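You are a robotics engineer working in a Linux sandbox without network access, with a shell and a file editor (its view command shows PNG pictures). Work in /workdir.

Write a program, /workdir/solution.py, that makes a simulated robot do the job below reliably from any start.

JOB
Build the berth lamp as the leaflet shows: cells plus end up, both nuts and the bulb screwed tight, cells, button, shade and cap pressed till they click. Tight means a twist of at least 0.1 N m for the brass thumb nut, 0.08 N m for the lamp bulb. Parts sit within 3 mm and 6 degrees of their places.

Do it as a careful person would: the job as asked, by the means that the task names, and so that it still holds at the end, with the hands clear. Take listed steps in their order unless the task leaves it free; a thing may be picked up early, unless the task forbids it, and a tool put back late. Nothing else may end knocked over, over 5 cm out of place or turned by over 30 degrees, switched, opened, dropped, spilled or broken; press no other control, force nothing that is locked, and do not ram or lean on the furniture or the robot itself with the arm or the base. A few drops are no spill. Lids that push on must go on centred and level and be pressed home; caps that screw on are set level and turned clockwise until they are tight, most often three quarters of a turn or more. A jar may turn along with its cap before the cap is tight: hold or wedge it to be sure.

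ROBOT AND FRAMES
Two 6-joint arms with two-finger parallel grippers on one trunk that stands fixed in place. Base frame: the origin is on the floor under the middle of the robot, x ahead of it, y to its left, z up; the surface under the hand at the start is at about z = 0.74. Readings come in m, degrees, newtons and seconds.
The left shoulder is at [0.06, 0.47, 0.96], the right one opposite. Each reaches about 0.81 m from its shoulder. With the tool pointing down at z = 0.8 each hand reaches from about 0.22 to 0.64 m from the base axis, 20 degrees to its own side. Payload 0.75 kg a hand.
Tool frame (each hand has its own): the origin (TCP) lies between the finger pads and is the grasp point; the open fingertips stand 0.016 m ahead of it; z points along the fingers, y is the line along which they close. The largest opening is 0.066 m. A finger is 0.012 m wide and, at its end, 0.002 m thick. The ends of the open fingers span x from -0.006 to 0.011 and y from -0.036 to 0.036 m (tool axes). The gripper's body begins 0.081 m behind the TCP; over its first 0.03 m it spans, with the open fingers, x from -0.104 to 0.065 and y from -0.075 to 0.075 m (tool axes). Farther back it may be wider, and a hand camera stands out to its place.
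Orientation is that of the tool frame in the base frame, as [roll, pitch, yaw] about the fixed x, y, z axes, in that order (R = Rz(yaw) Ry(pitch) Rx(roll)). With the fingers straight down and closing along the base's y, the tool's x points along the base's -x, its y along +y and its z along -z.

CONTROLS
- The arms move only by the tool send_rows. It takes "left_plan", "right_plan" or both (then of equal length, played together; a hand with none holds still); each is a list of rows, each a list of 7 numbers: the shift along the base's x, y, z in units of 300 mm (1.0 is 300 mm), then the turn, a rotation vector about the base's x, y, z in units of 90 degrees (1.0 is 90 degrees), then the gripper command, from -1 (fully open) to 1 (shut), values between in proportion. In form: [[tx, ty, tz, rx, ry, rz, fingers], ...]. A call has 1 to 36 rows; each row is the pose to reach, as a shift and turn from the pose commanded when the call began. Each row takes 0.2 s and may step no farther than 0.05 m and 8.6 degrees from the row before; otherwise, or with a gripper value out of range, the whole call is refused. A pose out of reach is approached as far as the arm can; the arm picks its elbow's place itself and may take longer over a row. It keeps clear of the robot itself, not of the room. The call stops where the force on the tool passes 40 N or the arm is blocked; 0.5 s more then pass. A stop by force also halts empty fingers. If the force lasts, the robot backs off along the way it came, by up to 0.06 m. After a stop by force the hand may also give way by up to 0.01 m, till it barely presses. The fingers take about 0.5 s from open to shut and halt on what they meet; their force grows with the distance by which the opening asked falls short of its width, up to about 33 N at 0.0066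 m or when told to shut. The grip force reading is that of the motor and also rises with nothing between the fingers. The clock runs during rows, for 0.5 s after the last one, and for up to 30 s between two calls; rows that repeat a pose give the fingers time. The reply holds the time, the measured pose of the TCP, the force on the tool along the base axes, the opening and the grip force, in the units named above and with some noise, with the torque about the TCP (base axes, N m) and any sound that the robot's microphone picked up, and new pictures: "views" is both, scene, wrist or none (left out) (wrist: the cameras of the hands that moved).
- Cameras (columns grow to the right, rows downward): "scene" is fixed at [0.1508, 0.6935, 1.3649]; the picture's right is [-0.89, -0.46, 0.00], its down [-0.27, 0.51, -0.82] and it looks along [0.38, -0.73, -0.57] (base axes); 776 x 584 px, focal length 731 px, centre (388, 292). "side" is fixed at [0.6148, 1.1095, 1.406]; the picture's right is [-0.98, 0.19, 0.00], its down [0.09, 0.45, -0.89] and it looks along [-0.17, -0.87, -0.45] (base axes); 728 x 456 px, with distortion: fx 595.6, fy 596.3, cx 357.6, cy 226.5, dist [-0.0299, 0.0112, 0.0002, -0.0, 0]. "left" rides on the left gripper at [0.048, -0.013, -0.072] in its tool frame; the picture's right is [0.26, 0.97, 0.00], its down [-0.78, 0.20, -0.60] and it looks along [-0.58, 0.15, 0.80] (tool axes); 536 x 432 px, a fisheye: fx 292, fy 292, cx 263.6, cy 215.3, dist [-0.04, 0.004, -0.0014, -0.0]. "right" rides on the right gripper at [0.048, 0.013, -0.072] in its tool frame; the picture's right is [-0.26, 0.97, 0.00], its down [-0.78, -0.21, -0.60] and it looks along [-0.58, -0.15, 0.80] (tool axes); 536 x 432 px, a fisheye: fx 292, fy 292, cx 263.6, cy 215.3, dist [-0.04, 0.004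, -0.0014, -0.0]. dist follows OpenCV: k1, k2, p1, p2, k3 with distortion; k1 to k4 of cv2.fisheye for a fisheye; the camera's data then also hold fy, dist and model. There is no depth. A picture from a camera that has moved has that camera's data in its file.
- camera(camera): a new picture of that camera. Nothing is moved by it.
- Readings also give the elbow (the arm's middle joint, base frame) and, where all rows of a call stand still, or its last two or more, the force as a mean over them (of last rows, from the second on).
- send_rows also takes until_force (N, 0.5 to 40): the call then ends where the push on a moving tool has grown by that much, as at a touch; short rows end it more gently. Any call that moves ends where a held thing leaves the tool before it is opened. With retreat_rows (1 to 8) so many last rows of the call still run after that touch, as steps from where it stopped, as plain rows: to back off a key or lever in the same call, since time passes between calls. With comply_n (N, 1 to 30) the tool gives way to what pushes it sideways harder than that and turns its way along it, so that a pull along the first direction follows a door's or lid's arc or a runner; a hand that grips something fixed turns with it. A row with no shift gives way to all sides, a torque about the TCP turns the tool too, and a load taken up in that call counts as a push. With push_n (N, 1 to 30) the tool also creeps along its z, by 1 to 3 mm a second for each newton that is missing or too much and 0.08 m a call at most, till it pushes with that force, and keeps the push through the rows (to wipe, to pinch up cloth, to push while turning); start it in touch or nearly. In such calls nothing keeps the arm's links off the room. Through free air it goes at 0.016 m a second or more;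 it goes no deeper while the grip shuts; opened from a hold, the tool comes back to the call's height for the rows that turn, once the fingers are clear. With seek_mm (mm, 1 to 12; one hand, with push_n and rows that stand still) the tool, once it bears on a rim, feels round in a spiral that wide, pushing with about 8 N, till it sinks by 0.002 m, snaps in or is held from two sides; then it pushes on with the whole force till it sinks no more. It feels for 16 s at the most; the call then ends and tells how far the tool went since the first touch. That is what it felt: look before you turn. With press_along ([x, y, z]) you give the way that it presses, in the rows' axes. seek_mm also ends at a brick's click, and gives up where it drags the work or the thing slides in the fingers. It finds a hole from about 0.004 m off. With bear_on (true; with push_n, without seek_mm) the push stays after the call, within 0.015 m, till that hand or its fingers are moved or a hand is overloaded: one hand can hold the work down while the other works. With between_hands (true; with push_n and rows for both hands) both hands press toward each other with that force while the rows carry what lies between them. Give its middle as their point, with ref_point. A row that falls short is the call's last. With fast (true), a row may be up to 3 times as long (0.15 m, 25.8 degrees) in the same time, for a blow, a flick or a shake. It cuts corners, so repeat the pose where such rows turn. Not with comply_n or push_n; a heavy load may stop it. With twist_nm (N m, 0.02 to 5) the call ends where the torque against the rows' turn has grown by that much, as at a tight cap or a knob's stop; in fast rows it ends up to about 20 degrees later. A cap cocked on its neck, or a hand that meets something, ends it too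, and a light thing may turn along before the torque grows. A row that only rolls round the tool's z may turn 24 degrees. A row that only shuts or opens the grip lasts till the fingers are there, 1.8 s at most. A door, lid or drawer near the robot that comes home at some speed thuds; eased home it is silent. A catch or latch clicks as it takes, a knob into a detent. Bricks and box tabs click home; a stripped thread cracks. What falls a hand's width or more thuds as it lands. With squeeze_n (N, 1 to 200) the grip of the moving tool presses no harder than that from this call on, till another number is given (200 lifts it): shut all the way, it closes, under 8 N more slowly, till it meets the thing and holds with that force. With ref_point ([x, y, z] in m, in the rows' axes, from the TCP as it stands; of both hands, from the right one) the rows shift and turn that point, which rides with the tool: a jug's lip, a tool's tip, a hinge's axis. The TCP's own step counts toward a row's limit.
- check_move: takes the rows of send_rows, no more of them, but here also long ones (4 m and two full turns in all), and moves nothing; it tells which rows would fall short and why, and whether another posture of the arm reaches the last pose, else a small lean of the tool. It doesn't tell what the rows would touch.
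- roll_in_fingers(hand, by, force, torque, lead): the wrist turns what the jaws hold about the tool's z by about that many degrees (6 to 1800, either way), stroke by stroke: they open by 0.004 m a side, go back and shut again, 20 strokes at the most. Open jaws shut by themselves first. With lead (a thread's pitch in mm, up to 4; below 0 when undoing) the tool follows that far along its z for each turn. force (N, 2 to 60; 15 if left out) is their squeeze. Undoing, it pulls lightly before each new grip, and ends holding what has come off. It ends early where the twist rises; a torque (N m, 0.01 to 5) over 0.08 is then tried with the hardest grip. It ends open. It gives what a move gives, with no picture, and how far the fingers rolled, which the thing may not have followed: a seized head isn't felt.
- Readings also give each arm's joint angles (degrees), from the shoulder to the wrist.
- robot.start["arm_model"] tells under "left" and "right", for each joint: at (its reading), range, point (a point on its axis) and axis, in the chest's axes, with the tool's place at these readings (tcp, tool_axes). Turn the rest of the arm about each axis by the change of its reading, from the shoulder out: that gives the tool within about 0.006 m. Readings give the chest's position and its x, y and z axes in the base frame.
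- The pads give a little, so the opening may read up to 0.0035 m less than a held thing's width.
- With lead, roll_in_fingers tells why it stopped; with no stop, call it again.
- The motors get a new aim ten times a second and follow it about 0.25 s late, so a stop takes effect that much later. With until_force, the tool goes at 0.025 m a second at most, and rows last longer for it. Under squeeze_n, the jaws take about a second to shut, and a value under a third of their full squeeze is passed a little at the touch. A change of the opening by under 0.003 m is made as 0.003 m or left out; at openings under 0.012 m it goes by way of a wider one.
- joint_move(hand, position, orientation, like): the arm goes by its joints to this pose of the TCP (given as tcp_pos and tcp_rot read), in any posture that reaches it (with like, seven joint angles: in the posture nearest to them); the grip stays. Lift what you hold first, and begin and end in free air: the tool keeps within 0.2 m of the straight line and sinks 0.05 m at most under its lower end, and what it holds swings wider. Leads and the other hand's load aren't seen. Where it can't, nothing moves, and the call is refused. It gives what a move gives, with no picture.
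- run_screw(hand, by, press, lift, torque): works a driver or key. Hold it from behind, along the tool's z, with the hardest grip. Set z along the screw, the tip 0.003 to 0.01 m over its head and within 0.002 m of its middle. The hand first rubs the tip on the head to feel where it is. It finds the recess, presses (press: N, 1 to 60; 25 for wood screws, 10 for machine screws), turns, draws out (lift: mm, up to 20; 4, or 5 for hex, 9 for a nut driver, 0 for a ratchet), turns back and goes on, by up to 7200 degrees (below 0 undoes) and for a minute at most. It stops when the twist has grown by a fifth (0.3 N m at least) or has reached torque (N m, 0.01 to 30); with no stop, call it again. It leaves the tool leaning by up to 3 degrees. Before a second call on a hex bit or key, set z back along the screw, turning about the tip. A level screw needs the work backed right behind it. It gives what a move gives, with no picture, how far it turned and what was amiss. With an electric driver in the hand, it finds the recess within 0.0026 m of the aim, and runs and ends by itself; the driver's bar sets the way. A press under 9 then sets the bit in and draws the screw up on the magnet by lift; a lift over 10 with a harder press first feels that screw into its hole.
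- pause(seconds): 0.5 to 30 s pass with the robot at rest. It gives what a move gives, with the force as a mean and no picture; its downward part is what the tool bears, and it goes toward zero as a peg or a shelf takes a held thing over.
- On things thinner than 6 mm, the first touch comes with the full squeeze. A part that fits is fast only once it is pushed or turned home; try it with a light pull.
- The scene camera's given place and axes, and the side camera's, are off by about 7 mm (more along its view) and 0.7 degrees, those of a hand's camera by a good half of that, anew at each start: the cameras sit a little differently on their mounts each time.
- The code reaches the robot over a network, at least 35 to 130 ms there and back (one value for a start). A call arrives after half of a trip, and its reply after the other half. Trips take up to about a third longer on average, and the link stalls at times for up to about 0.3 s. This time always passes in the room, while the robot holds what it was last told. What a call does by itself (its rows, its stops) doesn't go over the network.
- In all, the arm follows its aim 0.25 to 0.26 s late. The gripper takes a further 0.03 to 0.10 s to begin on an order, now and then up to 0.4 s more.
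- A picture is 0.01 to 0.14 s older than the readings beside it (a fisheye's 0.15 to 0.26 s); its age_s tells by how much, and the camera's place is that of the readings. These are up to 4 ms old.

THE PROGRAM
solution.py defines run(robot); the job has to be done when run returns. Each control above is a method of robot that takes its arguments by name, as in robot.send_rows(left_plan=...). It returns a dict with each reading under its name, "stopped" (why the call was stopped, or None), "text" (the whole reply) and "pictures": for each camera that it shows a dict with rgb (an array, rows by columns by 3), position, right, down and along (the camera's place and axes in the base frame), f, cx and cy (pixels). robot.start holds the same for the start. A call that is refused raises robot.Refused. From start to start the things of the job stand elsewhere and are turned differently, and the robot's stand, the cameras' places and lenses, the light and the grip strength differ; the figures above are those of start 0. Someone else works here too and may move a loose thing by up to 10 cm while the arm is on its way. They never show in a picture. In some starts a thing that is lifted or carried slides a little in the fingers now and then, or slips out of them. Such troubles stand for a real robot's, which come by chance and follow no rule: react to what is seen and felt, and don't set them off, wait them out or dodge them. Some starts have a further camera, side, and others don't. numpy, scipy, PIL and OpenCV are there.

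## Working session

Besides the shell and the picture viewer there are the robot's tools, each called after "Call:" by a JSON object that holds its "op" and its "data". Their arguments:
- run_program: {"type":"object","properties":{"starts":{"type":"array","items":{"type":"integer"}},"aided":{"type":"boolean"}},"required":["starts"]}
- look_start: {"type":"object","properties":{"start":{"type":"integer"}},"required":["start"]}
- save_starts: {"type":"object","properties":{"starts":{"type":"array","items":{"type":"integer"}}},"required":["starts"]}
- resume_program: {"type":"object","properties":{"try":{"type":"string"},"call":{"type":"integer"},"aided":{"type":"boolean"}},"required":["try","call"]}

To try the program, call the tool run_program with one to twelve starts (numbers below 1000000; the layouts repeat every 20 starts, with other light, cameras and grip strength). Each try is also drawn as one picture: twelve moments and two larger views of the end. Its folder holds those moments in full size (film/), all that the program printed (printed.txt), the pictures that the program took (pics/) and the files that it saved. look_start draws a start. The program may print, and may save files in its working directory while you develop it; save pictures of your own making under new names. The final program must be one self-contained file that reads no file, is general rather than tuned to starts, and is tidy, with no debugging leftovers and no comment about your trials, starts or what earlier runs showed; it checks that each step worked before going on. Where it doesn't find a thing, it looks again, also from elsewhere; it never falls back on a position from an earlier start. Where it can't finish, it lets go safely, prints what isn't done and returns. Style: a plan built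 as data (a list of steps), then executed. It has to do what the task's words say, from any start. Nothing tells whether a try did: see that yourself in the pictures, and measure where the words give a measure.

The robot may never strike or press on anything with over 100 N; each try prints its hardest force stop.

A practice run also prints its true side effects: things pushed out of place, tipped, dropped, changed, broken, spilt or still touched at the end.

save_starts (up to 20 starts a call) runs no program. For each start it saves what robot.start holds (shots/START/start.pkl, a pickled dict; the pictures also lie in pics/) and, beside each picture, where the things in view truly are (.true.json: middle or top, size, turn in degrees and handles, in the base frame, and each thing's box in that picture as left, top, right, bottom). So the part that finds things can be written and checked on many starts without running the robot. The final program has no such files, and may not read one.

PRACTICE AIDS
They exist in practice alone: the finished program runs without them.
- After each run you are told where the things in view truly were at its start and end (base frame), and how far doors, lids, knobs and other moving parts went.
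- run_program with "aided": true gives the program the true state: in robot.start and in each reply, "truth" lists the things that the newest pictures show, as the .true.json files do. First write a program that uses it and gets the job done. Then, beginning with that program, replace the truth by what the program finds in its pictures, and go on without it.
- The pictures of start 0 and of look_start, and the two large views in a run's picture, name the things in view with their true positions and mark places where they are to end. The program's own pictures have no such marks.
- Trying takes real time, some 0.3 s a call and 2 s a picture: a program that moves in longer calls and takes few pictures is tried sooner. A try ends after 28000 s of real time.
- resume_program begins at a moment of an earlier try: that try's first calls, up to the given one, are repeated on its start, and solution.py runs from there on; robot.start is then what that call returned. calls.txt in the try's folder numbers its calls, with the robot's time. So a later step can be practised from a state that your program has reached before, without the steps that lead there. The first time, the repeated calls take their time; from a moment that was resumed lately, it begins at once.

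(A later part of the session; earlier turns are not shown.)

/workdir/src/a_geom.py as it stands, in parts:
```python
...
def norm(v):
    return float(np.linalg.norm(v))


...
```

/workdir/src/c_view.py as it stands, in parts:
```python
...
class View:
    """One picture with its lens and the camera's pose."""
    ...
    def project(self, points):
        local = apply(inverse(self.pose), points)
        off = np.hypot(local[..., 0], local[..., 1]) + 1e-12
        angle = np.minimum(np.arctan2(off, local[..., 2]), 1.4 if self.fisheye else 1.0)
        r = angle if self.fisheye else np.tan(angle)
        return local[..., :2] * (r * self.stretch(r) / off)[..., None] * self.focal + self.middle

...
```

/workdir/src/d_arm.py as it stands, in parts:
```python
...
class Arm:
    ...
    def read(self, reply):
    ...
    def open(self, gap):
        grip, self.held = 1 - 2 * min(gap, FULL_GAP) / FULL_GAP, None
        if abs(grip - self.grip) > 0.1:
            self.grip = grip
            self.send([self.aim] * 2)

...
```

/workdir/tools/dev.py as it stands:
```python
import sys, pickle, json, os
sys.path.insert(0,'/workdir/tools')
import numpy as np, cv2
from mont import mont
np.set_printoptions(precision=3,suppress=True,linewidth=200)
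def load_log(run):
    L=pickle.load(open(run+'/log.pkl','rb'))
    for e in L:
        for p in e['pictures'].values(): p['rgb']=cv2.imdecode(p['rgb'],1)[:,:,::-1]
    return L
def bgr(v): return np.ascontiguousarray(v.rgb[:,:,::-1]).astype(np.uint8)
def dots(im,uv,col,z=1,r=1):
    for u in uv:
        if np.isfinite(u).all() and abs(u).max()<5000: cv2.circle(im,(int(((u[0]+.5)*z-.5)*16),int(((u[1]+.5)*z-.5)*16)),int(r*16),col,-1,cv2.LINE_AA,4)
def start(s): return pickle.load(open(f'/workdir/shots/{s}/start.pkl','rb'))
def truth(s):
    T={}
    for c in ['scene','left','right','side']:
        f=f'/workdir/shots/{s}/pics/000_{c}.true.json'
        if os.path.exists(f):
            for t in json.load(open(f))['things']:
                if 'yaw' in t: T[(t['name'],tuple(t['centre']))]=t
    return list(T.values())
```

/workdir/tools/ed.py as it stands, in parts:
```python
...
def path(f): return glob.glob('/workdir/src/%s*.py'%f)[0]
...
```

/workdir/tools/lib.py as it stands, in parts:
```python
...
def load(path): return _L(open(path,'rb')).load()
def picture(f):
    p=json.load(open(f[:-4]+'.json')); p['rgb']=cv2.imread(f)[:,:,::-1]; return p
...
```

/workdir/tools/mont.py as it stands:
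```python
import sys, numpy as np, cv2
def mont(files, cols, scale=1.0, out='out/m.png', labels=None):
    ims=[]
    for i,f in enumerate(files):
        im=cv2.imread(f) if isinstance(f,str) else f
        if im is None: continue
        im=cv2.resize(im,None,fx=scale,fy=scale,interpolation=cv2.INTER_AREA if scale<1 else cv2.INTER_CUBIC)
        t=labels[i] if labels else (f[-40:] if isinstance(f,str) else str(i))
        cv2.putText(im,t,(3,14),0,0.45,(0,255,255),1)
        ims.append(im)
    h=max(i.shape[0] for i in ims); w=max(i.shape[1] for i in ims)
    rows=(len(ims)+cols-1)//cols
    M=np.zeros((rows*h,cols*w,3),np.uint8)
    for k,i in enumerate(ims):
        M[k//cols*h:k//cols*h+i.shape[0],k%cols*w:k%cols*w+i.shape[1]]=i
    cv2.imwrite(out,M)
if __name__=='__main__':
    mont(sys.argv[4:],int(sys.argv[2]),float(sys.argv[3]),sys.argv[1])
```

View /workdir/out/cells.png

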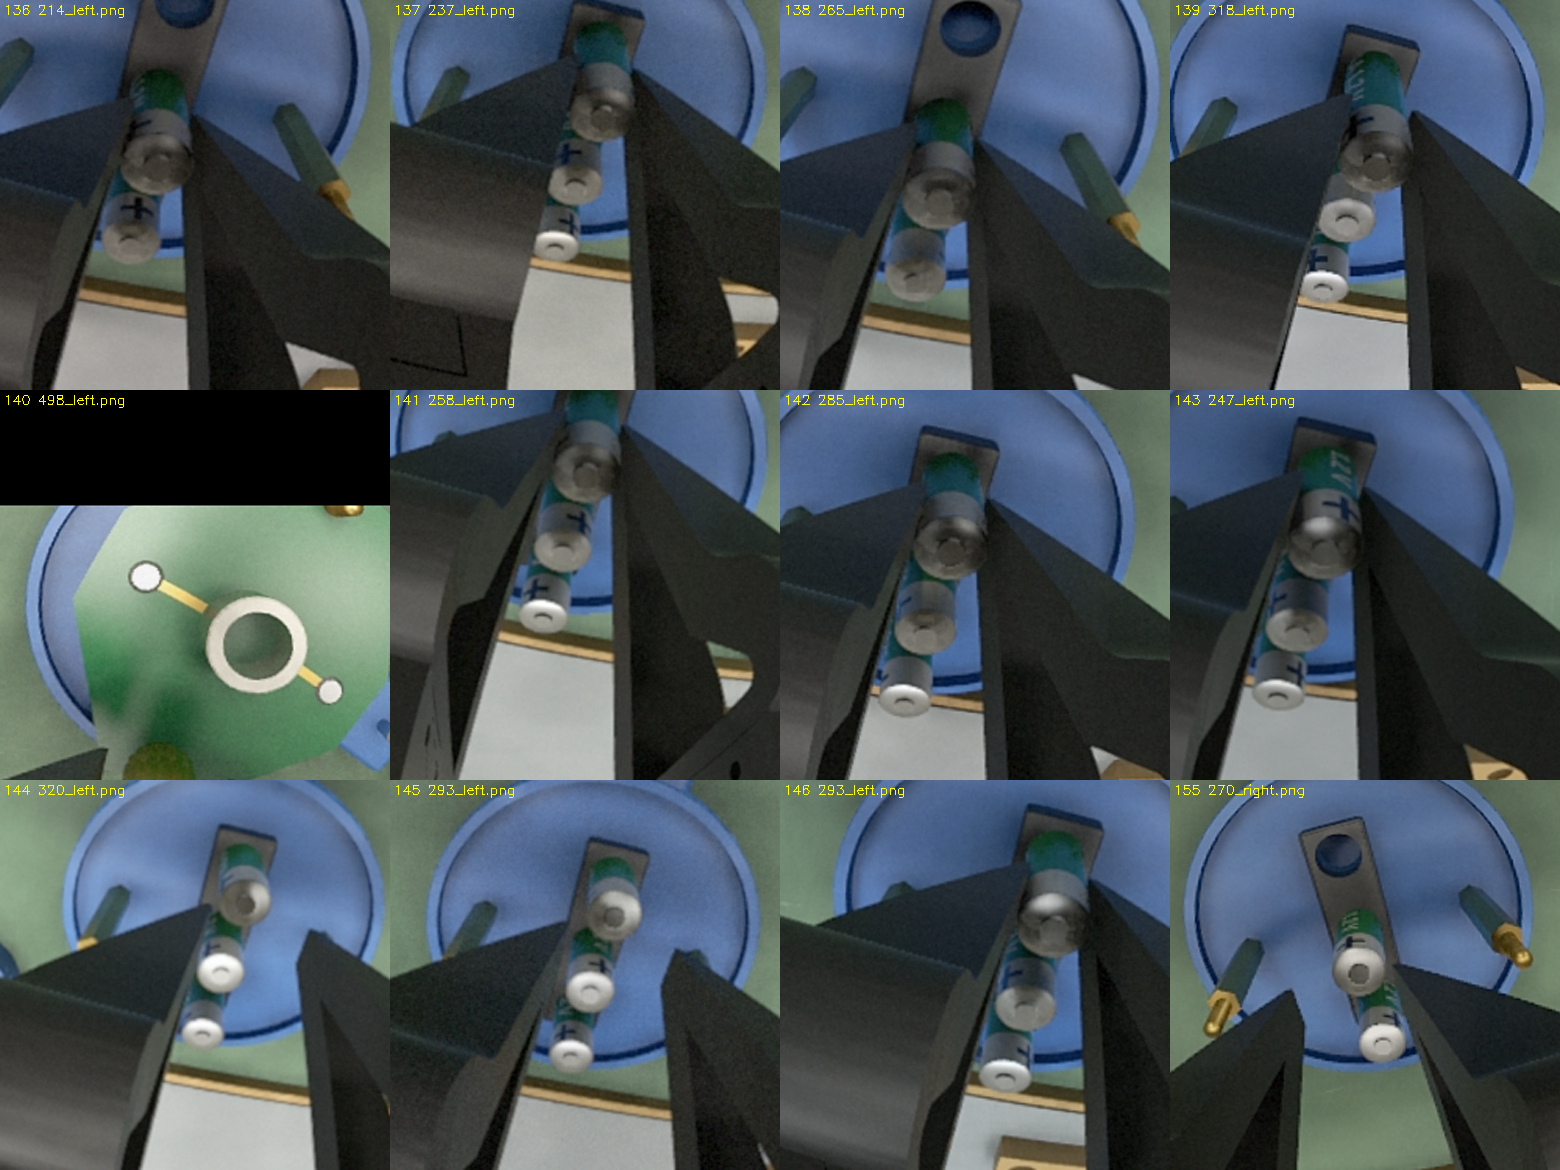

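View /workdir/out/nuts.png

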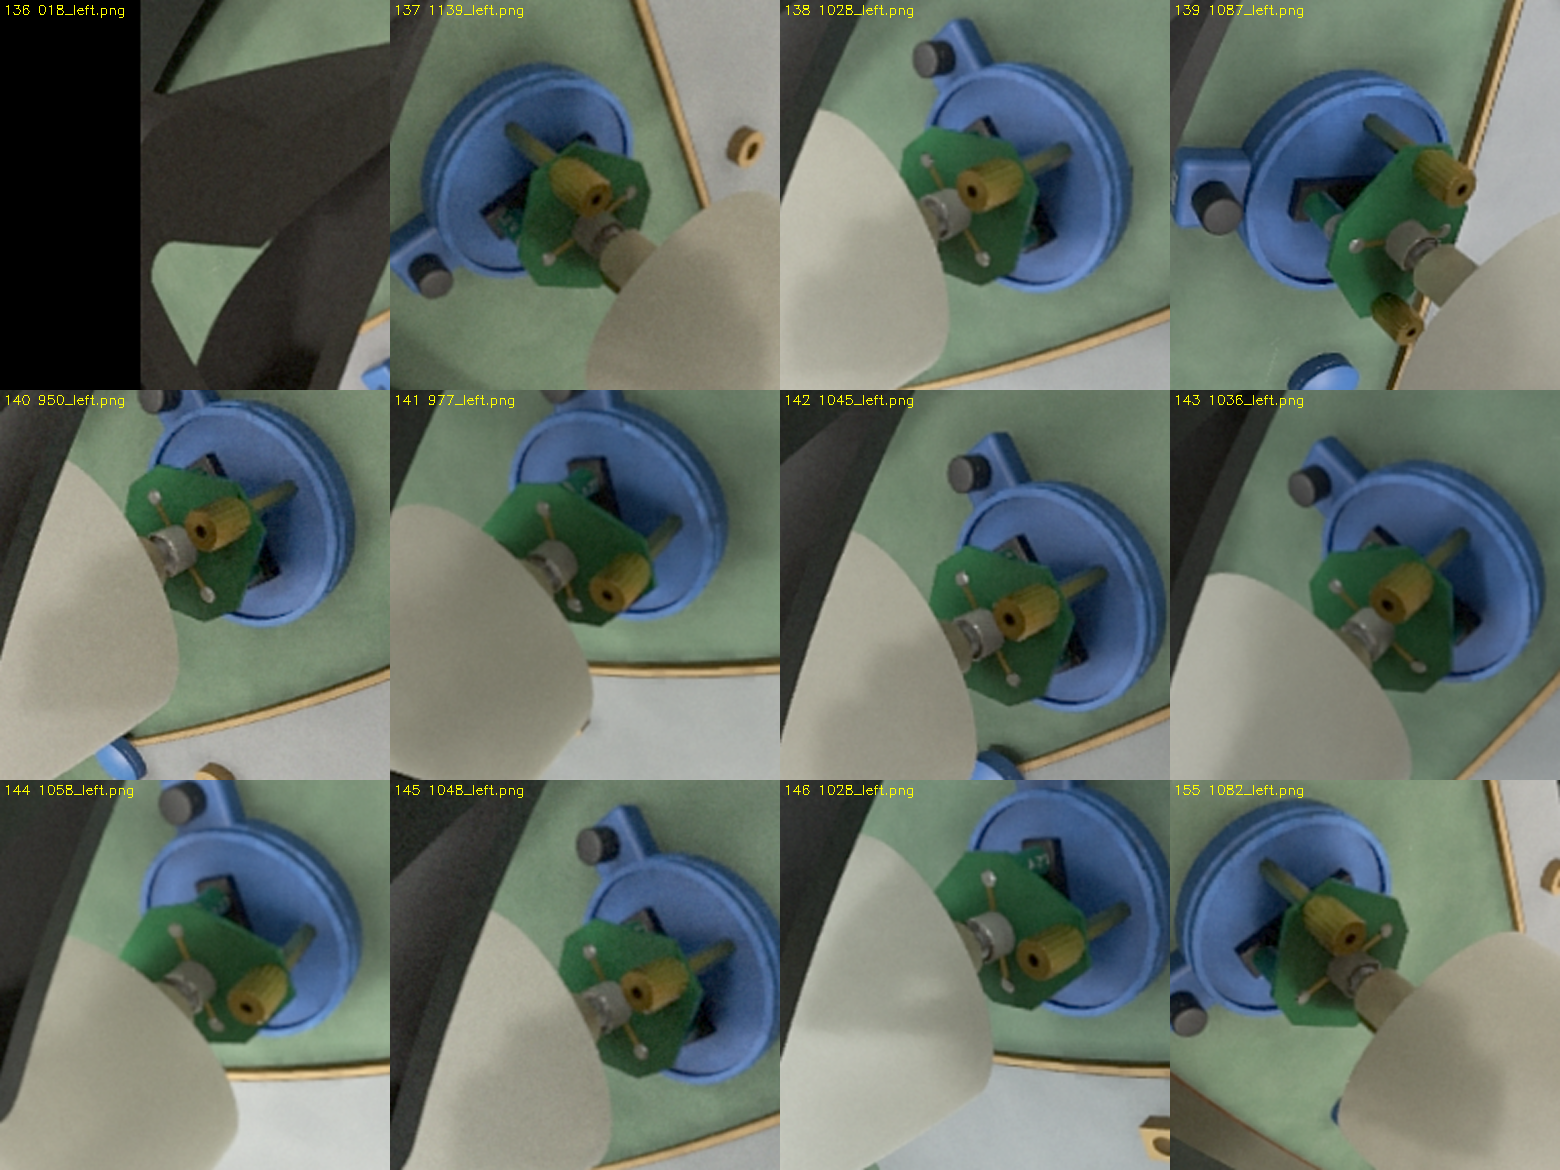

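View /workdir/runs/038_start136/film.png

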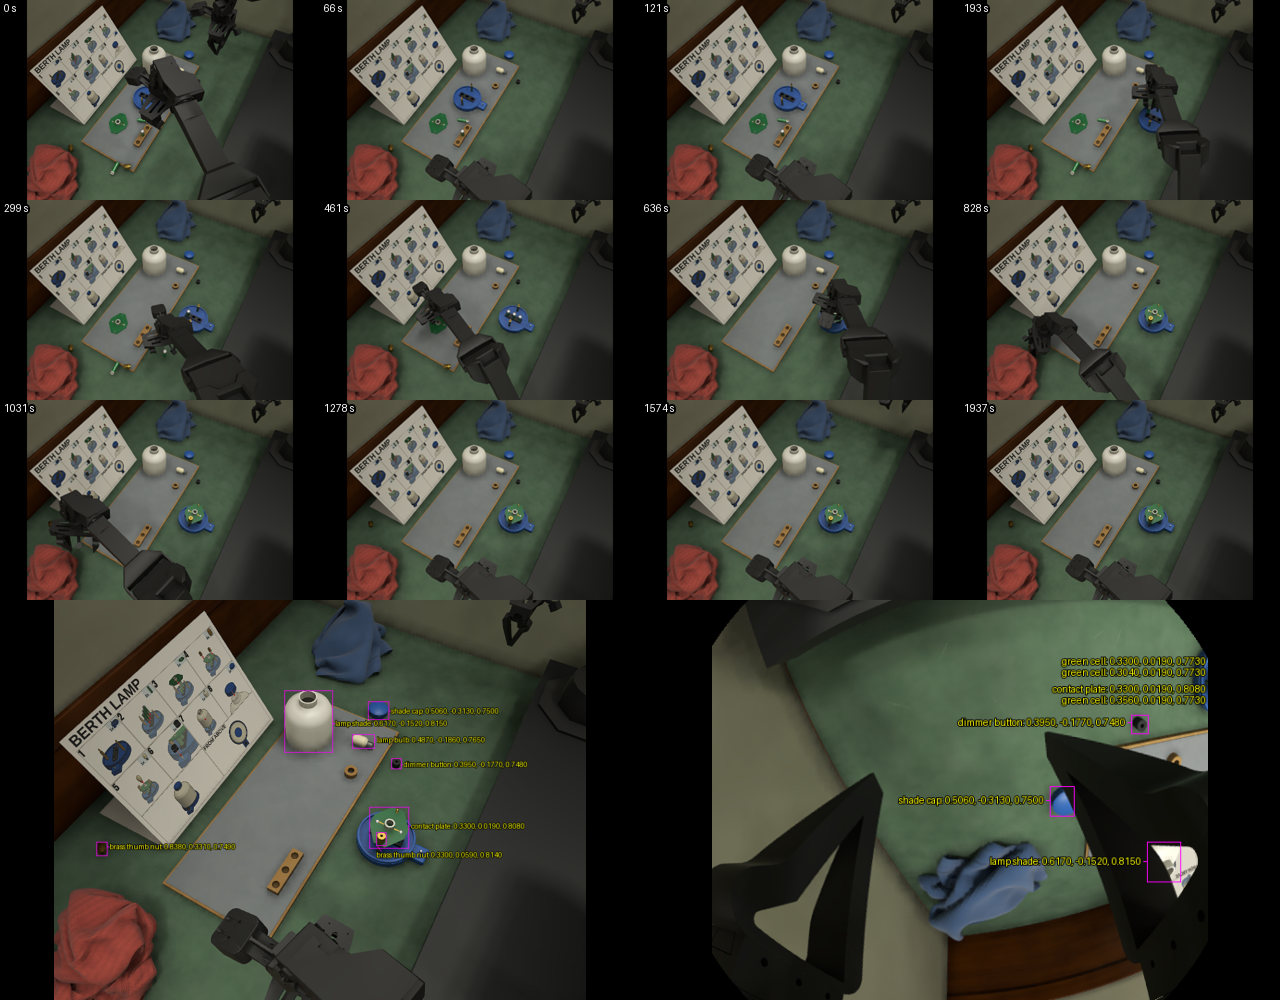

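```bash
cd /workdir; export OPENBLAS_NUM_THREADS=1; cat > /tmp/a.py <<'E'
exec(open('/workdir/tools/lib.py').read())
def files(run):
    fs=[f for f in glob.glob(run+'/pics/*.png') if f.endswith(('left.png','right.png')) and not os.path.basename(f).startswith('000')]
    return sorted(fs,key=lambda f:int(os.path.basename(f).split('_')[0]))
def crop(f,r=130,z=0.8):
    v=View(picture(f)); c=v.project(np.array([0.33,0.02,z])).astype(int)
    im=cv2.copyMakeBorder(cv2.imread(f),300,300,300,300,cv2.BORDER_CONSTANT)[c[1]+300-r:c[1]+300+r,c[0]+300-r:c[0]+300+r]
    return cv2.resize((255*(im/255.)**0.7).astype(np.uint8),(260,260),interpolation=cv2.INTER_CUBIC)
ims=[];lab=[]
for s,lo,hi in ((138,265,400),(140,200,330),(155,270,400),(145,880,1020)):
    fs=[f for f in files(f'runs/038_start{s}') if lo<int(os.path.basename(f).split('_')[0])<hi]
    fs=[f for f in fs if (lambda p: norm(np.array(p[:2])-[0.33,0.02])<0.1 and p[2]<1.0)(json.load(open(f[:-4]+'.json'))['position'])]
    for k in np.linspace(0,len(fs)-1,6).round().astype(int): ims.append(crop(fs[k],130 if s!=145 else 190)); lab.append(f'{s} '+os.path.basename(fs[k]))
mont(ims,6,1.0,'out/x.png',lab)
E
python /tmp/a.py; grep -n " 8[0-9][0-9]\.[0-9] s\| 9[0-9][0-9]\.[0-9] s" runs/038_start136/calls.txt | awk '{print $1,$2,$4}' | grep camera | tr '\n' ';'; ls runs/038_start136/pics/*.png | wc -l
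```

```text
488:488 818.6 camera;491:491 824.4 camera;497:497 832.3 camera;505:505 845.5 camera;507:507 849.2 camera;509:509 854.0 camera;511:511 856.5 camera;514:514 867.5 camera;517:517 876.7 camera;520:520 886.0 camera;523:523 894.0 camera;526:526 900.8 camera;529:529 910.6 camera;532:532 922.4 camera;535:535 932.5 camera;538:538 940.1 camera;541:541 949.8 camera;543:543 952.6 camera;545:545 958.3 camera;548:548 966.9 camera;553:553 978.9 camera;556:556 988.1 camera;559:559 997.5 camera;213
```

View /workdir/out/x.png

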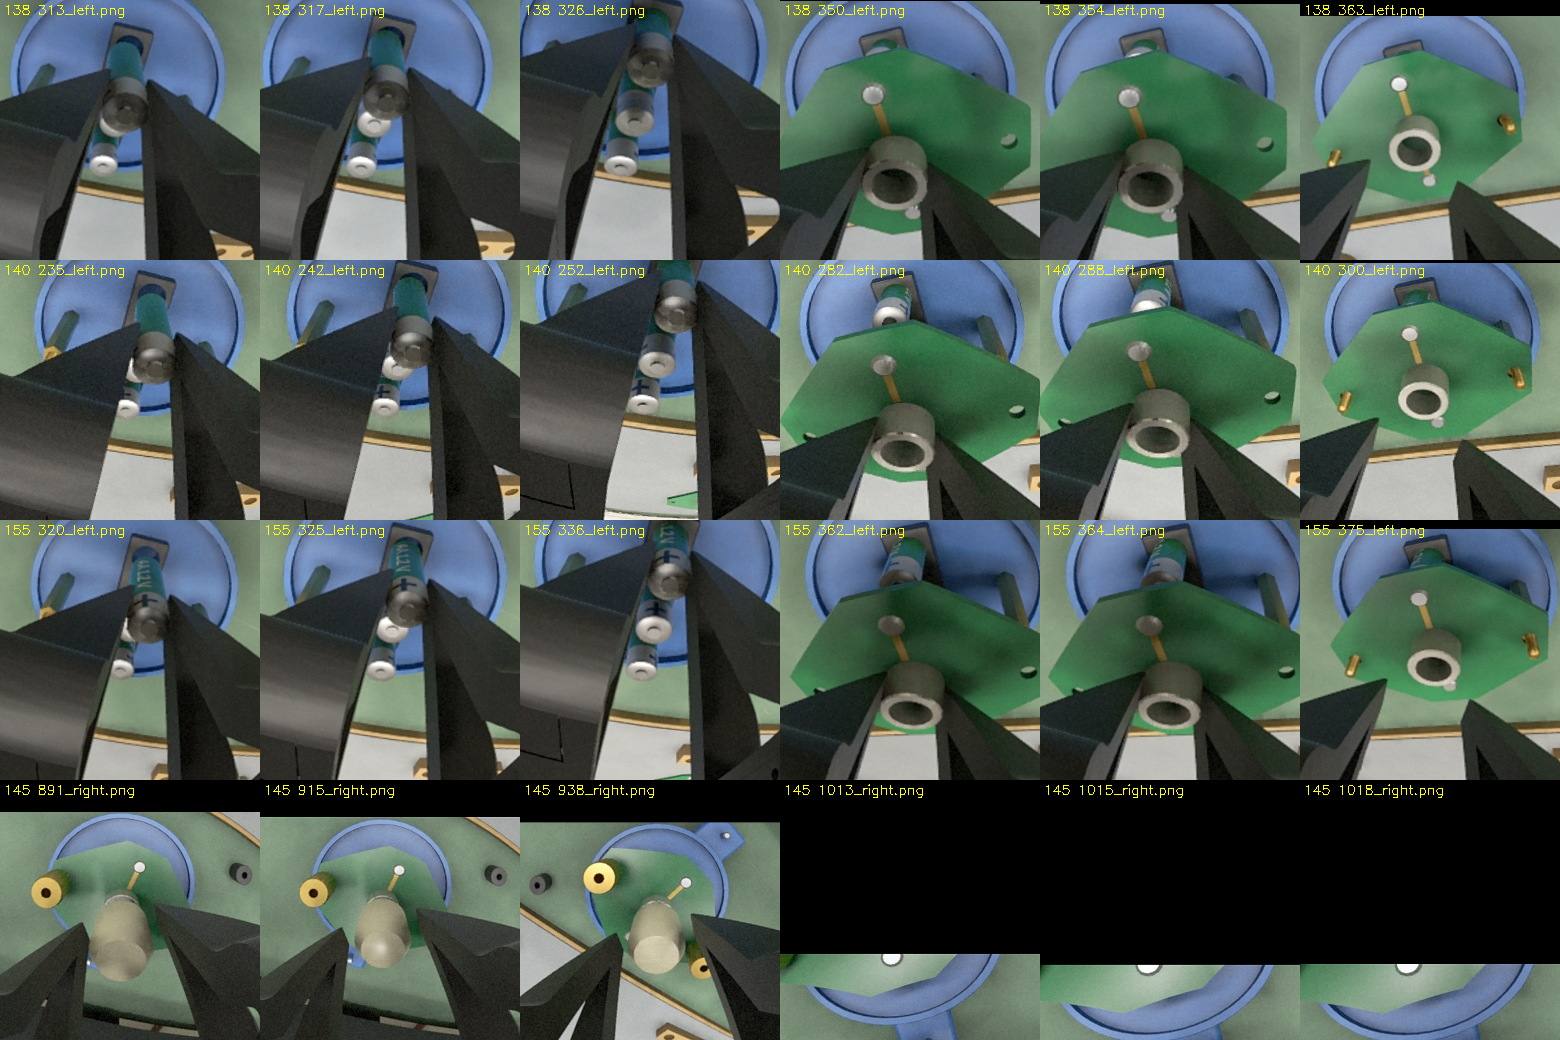

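```bash
cd /workdir; export OPENBLAS_NUM_THREADS=1; sed -n '484,522p' runs/038_start136/calls.txt | tr '\n' ';'; cat > /tmp/a.py <<'E'
exec(open('/workdir/tools/lib.py').read())
run='runs/038_start136'
fs=sorted([f for f in glob.glob(run+'/pics/*.png') if not os.path.basename(f).startswith('000')],key=lambda f:int(os.path.basename(f).split('_')[0]))
cams=[int(l.split()[0]) for l in open(run+'/calls.txt') if 'camera' in l]
print(len(fs),len(cams))
P=dict(zip(cams,fs))
ims=[];lab=[]
for n in (488,491,497,505,507,509,511,514,517):
    f=P[n]; j=json.load(open(f[:-4]+'.json')); print(n,f,j['position'],j['along'])
    ims.append((255*(cv2.imread(f)/255.)**0.75).astype(np.uint8)); lab.append(f'{n} '+os.path.basename(f))
mont(ims,3,1.0,'out/x.png',lab)
E
python /tmp/a.py
```

```text
484 811.3 s send_rows;485 812.9 s send_rows;486 817.3 s send_rows;487 818.5 s send_rows;488 818.6 s camera;489 823.1 s send_rows;490 824.2 s send_rows;491 824.4 s camera;492 825.9 s send_rows;493 827.5 s send_rows;494 828.9 s send_rows;495 829.9 s send_rows;496 832.2 s send_rows;497 832.3 s camera;498 834.7 s send_rows;499 835.9 s send_rows;500 836.6 s joint_move;501 838.4 s send_rows;502 840.0 s send_rows;503 844.1 s send_rows;504 845.5 s send_rows;505 845.5 s camera;506 849.1 s send_rows;507 849.2 s camera;508 853.9 s send_rows;509 854.0 s camera;510 856.5 s send_rows;511 856.5 s camera;512 862.6 s send_rows;513 867.4 s send_rows;514 867.5 s camera;515 872.7 s send_rows;516 876.7 s send_rows;517 876.7 s camera;518 880.9 s send_rows;519 885.9 s send_rows;520 886.0 s camera;521 891.0 s send_rows;522 894.0 s send_rows;209 209
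488 runs/038_start136/pics/537_left.png [0.6341, 0.4147, 0.8742] [0.5334, -0.5268, -0.6618]
491 runs/038_start136/pics/540_left.png [0.6698, 0.3708, 0.8693] [0.1907, -0.1785, -0.9653]
497 runs/038_start136/pics/547_left.png [0.6675, 0.3736, 0.8636] [0.1696, -0.1768, -0.9695]
505 runs/038_start136/pics/555_left.png [0.6276, 0.4052, 0.8824] [0.5132, -0.5867, -0.6264]
507 runs/038_start136/pics/557_left.png [0.6033, 0.3592, 0.8793] [0.8008, -0.0659, -0.5952]
509 runs/038_start136/pics/559_left.png [0.5423, 0.4786, 1.0115] [0.5336, -0.1819, -0.8259]
511 runs/038_start136/pics/561_left.png [0.469, 0.3788, 1.0097] [0.1727, -0.3907, -0.9042]
514 runs/038_start136/pics/564_right.png [0.3572, -0.2601, 1.0171] [0.4281, 0.2002, -0.8812]
517 runs/038_start136/pics/568_left.png [0.2316, 0.1616, 1.0069] [0.4062, -0.0829, -0.91]
```

View /workdir/out/x.png

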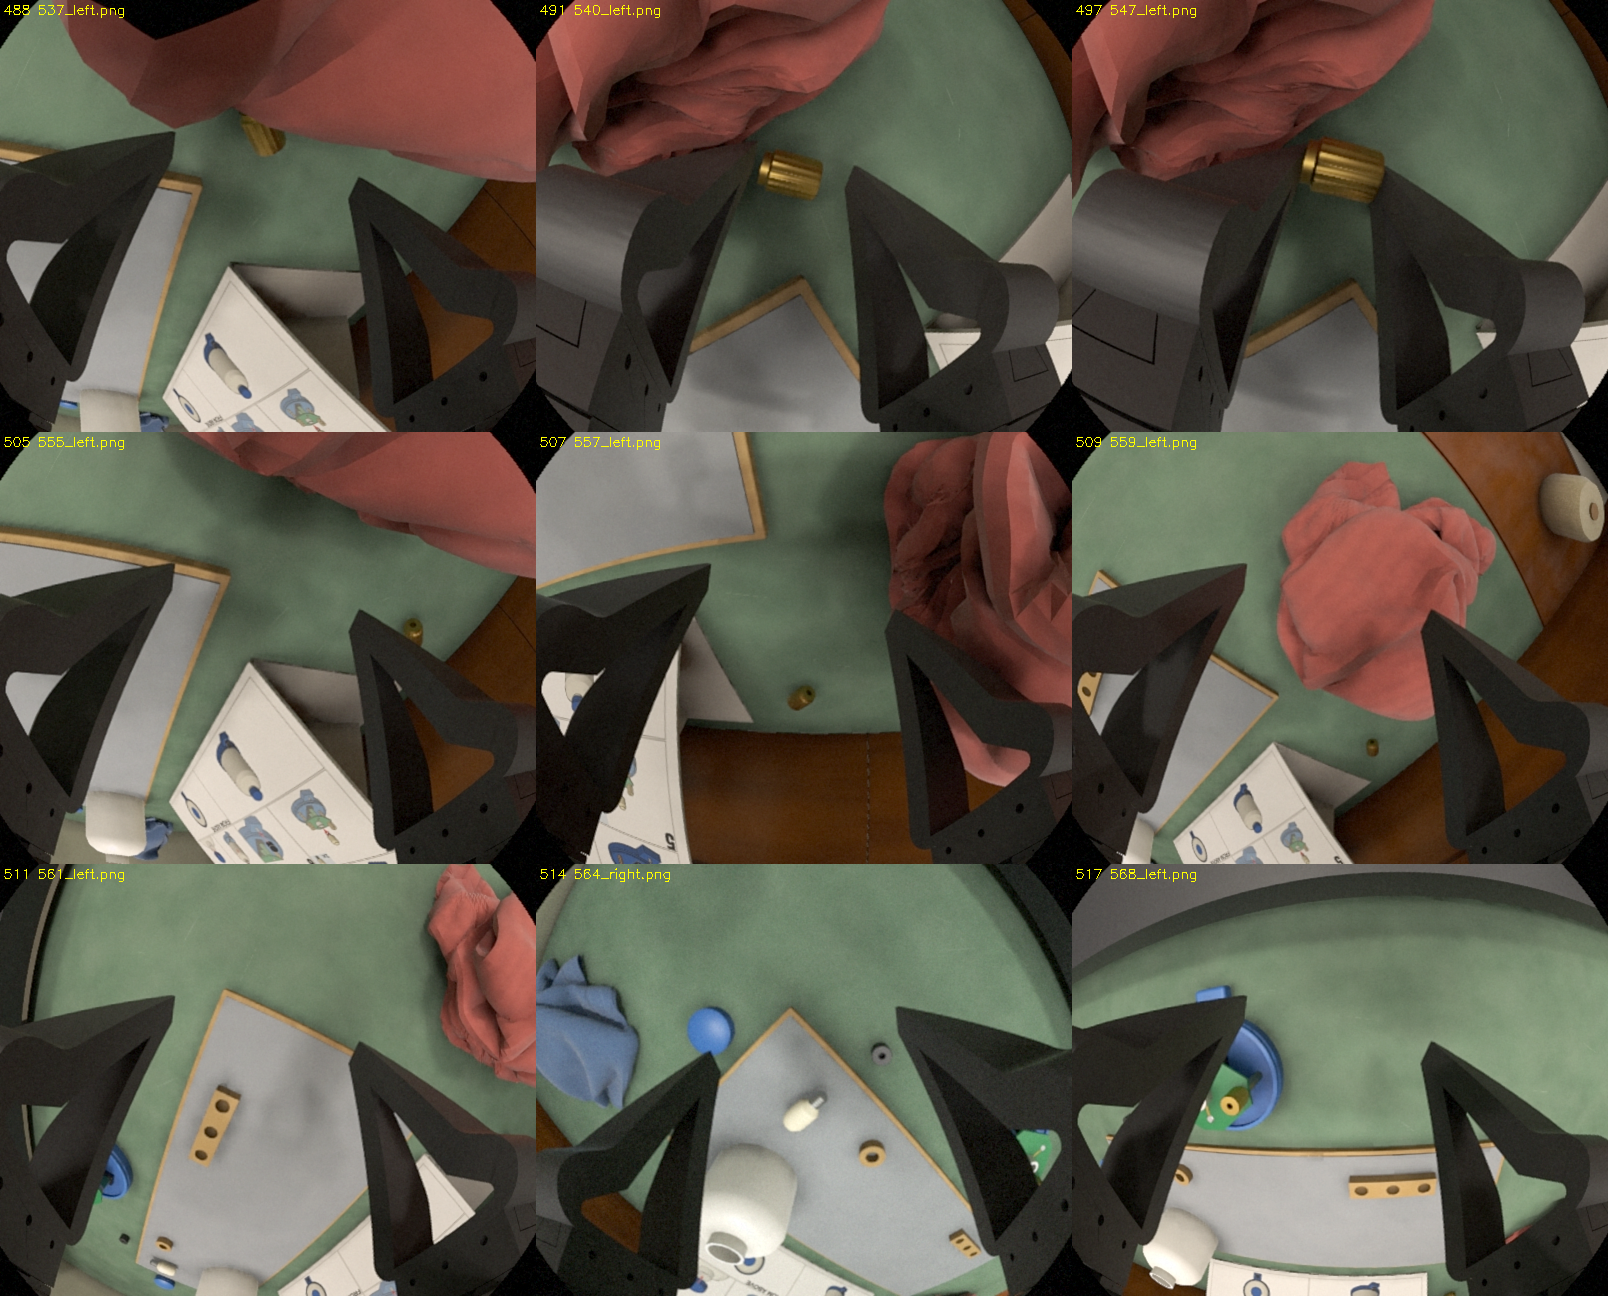

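```bash
cd /workdir; for f in runs/0{27,28,30,33,36}_start*/detail.txt; do grep -H -n "slipped" $f | cut -d: -f1,2 | while IFS=: read a n; do echo "== $a"; sed -n "1,${n}p" $a | grep "plan \|shut on\|FAILED\|load\|set down\|landed\|CHECK" | tail -7 | cut -c1-150; done; done | head -230
```

```text
== runs/027_start59/detail.txt
[340 648s]    landed [0.44 0.44 2.14]
[346 659s] plan thumb nut [360.47 255.96 752.04] tilt 0 left cost 0.2 lean 0
[354 674s]    landed [-0.02 -0.66 -0.58]
[355 675s] shut on thumb nut left tcp [362.12 254.86 764.72] F [ 3.9 -2.1  0. ] gap 16.8 {}
[357 678s]    load 0.5 share 0.85 [93.] moved [-0.11  0.04 -0.09  0.08 -0.04 -0.01]
[357 678s] CHECKPOINT taken left nut
[358 682s] FAILED the thumb nut slipped out of the fingers
== runs/028_start61/detail.txt
[308 543s]    landed [ 0.33 -2.2   1.68]
[314 552s] plan thumb nut [359.73 216.76 752.06] tilt 0 left cost 0.1 lean 0
[321 565s]    landed [-0.86  0.98 -0.3 ]
[322 566s] shut on thumb nut left tcp [360.46 216.82 765.26] F [-1.4  1.1 -0.4] gap 16.8 {}
[324 568s]    load 0.5 share 0.83 [90.] moved [ 0.02  0.08 -0.06  0.02 -0.05 -0.03]
[324 568s] CHECKPOINT taken left nut
[325 571s] FAILED the thumb nut slipped out of the fingers
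== runs/028_start62/detail.txt
[174 325s] CHECKPOINT done middle cell
[177 333s] plan cell [459.1  388.81 746.83] tilt 90 left cost 4.2 lean 35
[185 353s]    landed [-0.9   0.88 -1.13]
[186 354s] shut on cell left tcp [440.19 377.53 759.14] F [-0.1 -0.4 -0.4] gap 12.4 {}
[188 356s]    load 0.5 share 0.82 [112.] moved [-0.41 -0.16 -0.23  0.03 -0.17  0.1 ]
[188 356s] set down cell
[189 360s] FAILED the cell slipped out of the fingers
== runs/028_start62/detail.txt
[954 1617s]    load 2 share 0.62 [50.] moved [-0.25 -0.06  0.6  -0.04  1.05  0.01]
[954 1617s]    load 5 share 0.67 [52.] moved [-0.28 -0.1   0.83 -0.07  1.84  0.03]
[961 1628s] CHECKPOINT done button
[964 1635s] plan lamp shade [ 574.64 -129.05  814.9 ] tilt 0 right cost 0.7 lean 20
[970 1646s]    landed [-0.94  0.28 -5.19]
[971 1648s] shut on lamp shade right tcp [ 573.38 -128.82  880.31] F [7.6 2.9 0.4] gap 40.7 {}
[972 1650s] FAILED the lamp shade slipped out of the fingers
== runs/030_start60/detail.txt
[2755 4885s] set down lamp shade
[2759 4904s]    load 0.5 share 0.87 [288.] moved [ 2.54  1.35  2.45 -0.51 -5.9   0.32]
[2762 4909s]    landed [0.68 0.03 3.  ]
[2768 4918s] plan lamp shade [ 280.2  -220.22  803.86] tilt 0 right cost 0.0 lean 5
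[2775 4932s]    landed [-0.33 -0.12 -1.77]
[2776 4933s] shut on lamp shade right tcp [ 282.41 -220.68  871.05] F [ 1.  -0.8 -0.5] gap 41.2 {}
[2777 4935s] FAILED the lamp shade slipped out of the fingers
== runs/036_start124/detail.txt
[206 380s] set down cell
[209 392s]    load 0.5 share 0.89 [129.] moved [-0.13  0.01  0.04 -0.11  0.02 -0.14]
[212 397s]    landed [ 0.07 -0.72  2.04]
[217 404s] plan cell [360.34 219.04 746.7 ] tilt 90 left cost 3.1 lean 35
[225 419s]    landed [-0.54 -0.3  -0.09]
[226 420s] shut on cell left tcp [381.04 201.44 755.23] F [-3.3  2.7  0.4] gap 12.5 {}
[227 422s] FAILED the cell slipped out of the fingers
== runs/036_start128/detail.txt
[553 980s]    landed [0.9  0.53 2.44]
[559 990s] plan thumb nut [361.41 220.89 752.07] tilt 0 left cost 0.1 lean 0
[566 1003s]    landed [-1.42  0.76 -1.21]
[567 1004s] shut on thumb nut left tcp [361.48 220.94 764.29] F [ 0.6 -0.2 -0.5] gap 16.4 {}
[569 1006s]    load 0.5 share 0.84 [92.] moved [-0.1   0.11 -0.04  0.01 -0.15 -0.04]
[569 1006s] CHECKPOINT taken right nut
[570 1010s] FAILED the thumb nut slipped out of the fingers
== runs/036_start129/detail.txt
[557 914s] set down thumb nut
[559 922s]    load 0.5 share 0.91 [70.] moved [-0.02 -0.01  0.13  0.07 -0.25 -0.09]
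[562 926s]    landed [0.61 1.01 1.96]
[568 936s] plan thumb nut [360.65 221.1  752.04] tilt 0 left cost 0.1 lean 0
[576 950s]    landed [-0.12  0.68 -1.28]
[577 951s] shut on thumb nut left tcp [361.61 220.77 764.11] F [ 0.9 -1.3  0.7] gap 16.7 {}
[578 953s] FAILED the thumb nut slipped out of the fingers
== runs/036_start132/detail.txt
[521 873s] plan thumb nut [608.24 322.79 760.76] tilt 90 left cost 9.9 lean 5
[528 886s]    landed [-1.31  0.06 -0.41]
[529 887s] shut on thumb nut left tcp [613.12 321.6  772.97] F [ 7.7 -1.5  0.9] gap 16.8 {}
[531 890s]    load 0.5 share 0.66 [88.] moved [ 0.4  -0.06  0.01 -0.01 -0.03 -0.41]
[531 890s]    load 2 share 0.65 [86.] moved [ 0.58 -0.14 -0.49 -0.05  0.67 -0.39]
[531 890s] set down thumb nut
[532 892s] FAILED the thumb nut slipped out of the fingers
== runs/036_start133/detail.txt
[293 516s]    landed [-0.79 -2.2   2.08]
[299 525s] plan thumb nut [359.12 217.97 752.02] tilt 0 left cost 0.1 lean 0
[306 538s]    landed [ 0.96 -0.11  0.72]
[307 539s] shut on thumb nut left tcp [361.07 216.77 766.18] F [ 1.7 -1.3  0.1] gap 16.6 {}
[309 541s]    load 0.5 share 0.81 [87.] moved [ 0.16 -0.02 -0.09  0.2   0.11 -0.  ]
[309 541s] CHECKPOINT taken left nut
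[310 546s] FAILED the thumb nut slipped out of the fingersgrep: runs/033_start*/detail.txt: No such file or directory
```

```bash
cd /workdir; cat src/d_arm.py | sed -n 130,384p
```

```text
    """The joints sag, and stick till their aim leads them by some angle. This learns by how much."""

    SAG = np.array([0, 0.18, 0.06, 0.1, 0.1, 0]) * DEG
    SCATTER = np.array([0.07, 0.17, 0.2, 0.1, 0.18, 0.12]) * DEG

    def __init__(self):
        self.state = np.array([[0, lead] for lead in (0.16, 1.17, 0.43, 0.16, 0.25, 0.2)]) * DEG
        self.covariance = np.array([np.diag([0.2 * DEG, 0.3 * lead]) ** 2 for lead in self.state[:, 1]])

    def aim(self, q, directions=0):
        bias, lead = self.state.T
        return q - self.SAG * gravity_load(q) + bias + directions * lead

    def learn(self, aim, q, directions):
        """Takes where the joints stopped under this aim, coming from these directions."""
        surprise = aim - self.aim(q, directions)
        for j in np.flatnonzero(directions):
            rate, P = np.array([1, directions[j]]), self.covariance[j]
            variance = rate @ P @ rate + self.SCATTER[j] ** 2
            gain = P @ rate / max(variance, surprise[j] ** 2 / 4)
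            self.state[j] += gain * surprise[j]
            self.covariance[j] = P - np.outer(gain, rate @ P) + np.diag([0.3, 0.15]) ** 2 * self.SCATTER[j] ** 2


class Arm:
    """Moves one arm to true poses."""

    def __init__(self, robot, side):
        self.robot, self.side = robot, side
        self.chain = Chain(np.add(robot.start['arm_model'][side]['point'][1], robot.start['chest position']).round(3))
        self.friction, self.clicked = Friction(), False
        self.read(robot.start)
        mount = inverse(self.chain.forward(self.q)) @ View(robot.start['pictures'][side]).pose
        self.calibration = Calibration(self.chain, mount, spread(3.5, 0.35))
        self.lose_aim()
        self.grip = -1.0
        self.partner = self.held = self.in_hand = self.as_taken = self.grey = None
        self.roll = np.eye(6)[5] * self.chain.signs
        self.outward, self.parked, self.held_gap = np.sign(self.chain.shoulder[1]), False, 0.0

    def read(self, reply):
        self.reply = reply
        reading = lambda name: np.array(reply[f'{self.side}_{name}'], float)
        q = np.delete(reading('joint angles'), 2) * DEG
        T = stated_pose(reading('tcp_pos'), reading('tcp_rot'))
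        weights = 1 / np.repeat([0.1 * MM, 0.05 * DEG], 3)
        rows = np.vstack([self.chain.rates(q) * weights[:, None], np.eye(6) / (0.04 * DEG)])
        self.q = q + np.linalg.lstsq(rows, np.r_[weights * difference(T, self.chain.forward(q)), np.zeros(6)], None)[0]
        self.gap = float(reading('finger_gap'))
        self.clicked |= 'snap' in (reply.get('heard') or '')

    @property
    def tool(self):
        return self.calibration.tool(self.q)

    def posture(self, T):
        return self.calibration.posture(T)

    def call(self, control, **arguments):
        """Works a control. Both arms are read, for an idle one creeps."""
        self.read(getattr(self.robot, control)(**arguments))
        self.partner.read(self.reply)
        if self.held:
            self.held.pose = self.tool @ self.in_hand
            if self.gap < 0.6 * self.held_gap:
                lost, self.held = self.held, None
                lost.fall()
                self.lose_aim()
                raise Failed(f'the {lost.kind.name} slipped out of the fingers')
        return self.reply

    def lose_aim(self):
        """After a call that has moved the aim by itself."""
        self.aim, self.aim_known = self.friction.aim(self.q), False
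        self.commanded = self.chain.forward(self.aim)

    def regain_aim(self):
        """Gives the motors a known aim again, where the arm stands."""
        if not self.aim_known:
            self.lose_aim()
            position = self.commanded[:3, 3].round(4)
            angles = Rotation.from_matrix(self.commanded[:3, :3]).as_euler('xyz', degrees=True).round(1)
            self.call('joint_move', hand=self.side, position=position.tolist(), orientation=angles.tolist(),
                      like=np.insert(self.aim / DEG, 2, 0).tolist())
            self.commanded, self.aim_known = stated_pose(position, angles), True

    def send(self, aims, **options):
        """Plays these joint aims, one a row, with more rows where a step is too long. Tells whether all were played.

        The robot rounds each row, so the commanded pose is kept by the rounded rows lest the two drift apart.
        """
        steps = []
        for before, aim in zip([self.aim, *aims], aims):
            step = difference(self.chain.forward(aim), self.chain.forward(before))
            turning = norm(step[3:]) / 8 if np.any(aim[:5] != before[:5]) else abs(aim[5] - before[5]) / 20
            count = int(max(norm(step[:3]) / 0.046, turning / DEG)) + 1
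            steps += [before + (aim - before) * k / count for k in range(1, count + 1)]
        for first in range(0, len(steps), 36):
            batch = np.array(steps[first:first + 36])
            rows = np.rint([difference(T, self.commanded) / RESOLUTION for T in self.chain.forward(batch)]) * RESOLUTION
            plan = [[*(row / np.repeat([0.3, 90 * DEG], 3)).tolist(), float(self.grip)] for row in rows]
            self.call('send_rows', **{f'{self.side}_plan': plan}, views='none', **options)
            self.aim, self.commanded = batch[-1], nudged(self.commanded, rows[-1])
            if self.reply['stopped'] or 'out of reach' in self.reply['text']:
                self.lose_aim()
                return False
        return True

    def aims(self, postures):
        """The aims that lead each moving joint through these postures, and the joints' last directions."""
        directions, turned, aims = np.zeros(6), self.q, []
        for q in postures:
            moving = np.abs(q - turned) > 0.02 * DEG
            directions, turned = np.where(moving, np.sign(q - turned), directions), np.where(moving, q, turned)
            aims.append(self.friction.aim(q, directions))
        return aims, directions

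    def follow(self, postures, free=True):
        """Goes through these postures and lets the joints rest; in free air that teaches their friction."""
        before = self.q
        aims, directions = self.aims(postures)
        if not self.send(aims + aims[-1:] * 2 + [self.friction.aim(postures[-1])]):
            raise Failed(f'the {self.side} arm was stopped on its way')
        if free and self.aim_known:
            moved = (self.q - before) * directions > 0.05 * DEG
            self.friction.learn(aims[-1], self.q, directions * (moved | (np.abs(postures[-1] - before) > 0.5 * DEG)))

    def line(self, T, pace):
        """The postures along the straight way to T, pace metres apart."""
        start = self.tool
        step = difference(T, start)
        count = int(max(norm(step[:3]) / pace, norm(step[3:]) / (6 * DEG))) + 1
        return list(self.posture(np.array([nudged(start, step * k / count) for k in range(1, count + 1)])))

    def go(self, T, pace=0.015, free=True):
        self.follow(self.line(T, pace), free)

    def exerting(self, force, point):
        """What the aim needs more for a point of the tool to exert this force."""
        return self.chain.rates(self.q, point)[:3].T @ force / STIFFNESS

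    def push(self, force, point):
        """Pushes with a point of the tool, gradually and without leaving the place."""
        way = np.linalg.solve(self.chain.rates(self.q, point), np.r_[unit(force), 0, 0, 0])
        aim = self.friction.aim(self.q, np.tanh(2 * way)) + self.exerting(force, point)
        self.send([self.aim + (aim - self.aim) * min(k / 4, 1) for k in range(1, 7)])

    def bearing(self, push, point):
        """The aim at which the shoulder is about to sink, and a point of the tool bears down with that push."""
        return self.friction.aim(self.q, LIFT) + self.exerting(-push * EZ, point)

    def comb(self, point, middle, reach=1.8 * MM, push=3.0):
        """Bears down, and slides a point of the tool to and fro about a middle, line by line. Yields after each line.

        The wrist alone does that: along the lines by its bend, which is stiff, and across them by its roll.
        """
        wrist = np.eye(6)[3:5]
        start, rates = self.bearing(push, point), self.chain.rates(self.q, point)[:2] @ wrist.T
        turned, rows = np.zeros(2), [start] * 3
        for k, (line, last) in enumerate(zip(COMB, [-1, *COMB])):
            if not self.send(rows):
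                raise Failed(f'the {self.side} hand was stopped while feeling for a hole')
            yield
            directions = np.array([np.sign(line - last), (-1) ** k])
            error = np.linalg.solve(rates, (middle - apply(self.tool, point))[:2])
            turned += error + np.array([line, directions[1] * reach]) / np.linalg.norm(rates, axis=0)
            aim = start + (turned + directions * self.friction.state[3:5, 1]) @ wrist
            rows = [*np.linspace(self.aim, aim, 8)[1:], aim]

    def twist(self, angle, pace, pitch, push):
        """Turns the last joint alone, clockwise and by steps, while the shoulder bears down and follows a thread.

        Yields the torque that the motor reads after each step.
        """
        start, way = self.bearing(push, TIP), self.roll - LIFT * pitch / (2 * np.pi) / self.chain.rates(self.q)[2, 1]
        for turned in np.arange(pace, angle + DEG, pace):
            if not self.send([start + way * turned] * 3):
                raise Failed(f'the {self.side} hand was stopped while screwing')
            yield -self.chain.forward(self.q)[:3, 2] @ self.reply[f'{self.side}_torque']

    def unwind(self, angle):
        """Turns the last joint alone to an angle, counted clockwise."""
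        self.send([self.aim + self.roll * (angle - self.aim @ self.roll)] * 3)

    def relax(self):
        self.send([self.friction.aim(self.q)] * 2)

    def lowered(self, point, z):
        """The posture in which the shoulder alone has brought a point of the tool to the height z."""
        q = self.q
        for _ in range(3):
            q = q + LIFT * (z - apply(self.calibration.tool(q), point)[2]) / self.chain.rates(q, point)[2, 1]
        return q

    def take_aim(self, T, point, slack, tilt, height, tries=12):
        """Hovers so that lowering the shoulder alone would bring a point of the tool to its place at pose T.

        Sticking joints move by jumps, so each try turns only those that are worth the risk.
        Tells whether that came within slack (mm) and tilt (degrees).
        """
        goal, scale = T @ pose(point), np.array([slack, slack, 0.2, tilt, tilt, tilt]) * np.repeat([MM, DEG], 3)
        for attempt in range(tries + 1):
            landing = self.lowered(point, goal[2, 3])
            error = difference(goal, self.calibration.tool(landing) @ pose(point)) / scale
            if max(norm(error[:2]), norm(error[3:5]), abs(error[5])) < 1 or attempt == tries:
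                return attempt < tries
            rates = self.chain.rates(landing, point) / scale[:, None]
            rates = rates - np.outer(rates[:, 1], rates[2] / rates[2, 1])
            risks = 0.5 * ((rates * Friction.SCATTER) ** 2).sum(0) + 0.05
            options = []
            for chosen in list(itertools.product((0, 1), (0,), *[(0, 1)] * 4))[1:]:
                used = rates * chosen
                step = np.linalg.solve(used.T @ used + np.eye(6) / (4 * DEG) ** 2, used.T @ error)
                options.append((norm(error - rates @ step) ** 2 + risks @ chosen, step))
            q = self.q + min(options, key=lambda option: option[0])[1]
            too_high = apply(self.calibration.tool(q), point)[2] - goal[2, 3] - height
            if abs(too_high) > 0.3 * height:
                q = q - LIFT * too_high / self.chain.rates(q, point)[2, 1]
            self.follow([q])

    def land(self, T, point, slack, tilt, height=5 * MM):
        """Comes down from above to a pose, as exactly as slack (mm) at a point of the tool and tilt (degrees) ask."""
        self.go(shifted(T, height * EZ), 0.008)
        self.take_aim(T, point, slack, tilt, height)
        self.follow([self.lowered(point, apply(T, point)[2])], free=False)

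    def sinks_to(self, point, z):
        """Aims lower if a point of the tool has stuck well above a height. Tells whether it then is near that."""
        short = lambda: apply(self.tool, point)[2] - z
        if short() > 3 * MM:
            self.follow([self.lowered(point, z - min(short() - MM, 4 * MM))], free=False)
        return short() < 5 * MM

    def open(self, gap):
        grip, self.held = 1 - 2 * min(gap, FULL_GAP) / FULL_GAP, None
        if abs(grip - self.grip) > 0.1:
            self.grip = grip
            self.send([self.aim] * 2)

    def release(self, play=10 * MM):
        """Opens the fingers by a little, if they are shut."""
        if self.grip == 1:
            self.open(self.gap + play)

    def shut_on(self, width, name, squeeze=200):
        self.grip = 1.0
        self.send([self.aim], squeeze_n=squeeze)
        if not -4 * MM < self.gap - width < 2.5 * MM:
            raise Failed(f'the fingers missed the {name}')

    def hold(self, part):
        """The fingers have shut on the part, and so have drawn its middle to theirs."""
        self.held, self.in_hand, self.held_gap = part, inverse(self.tool) @ part.pose, self.gap
        self.in_hand[1, 3] -= apply(self.in_hand, part.kind.middle)[1]
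        self.as_taken = self.in_hand
```

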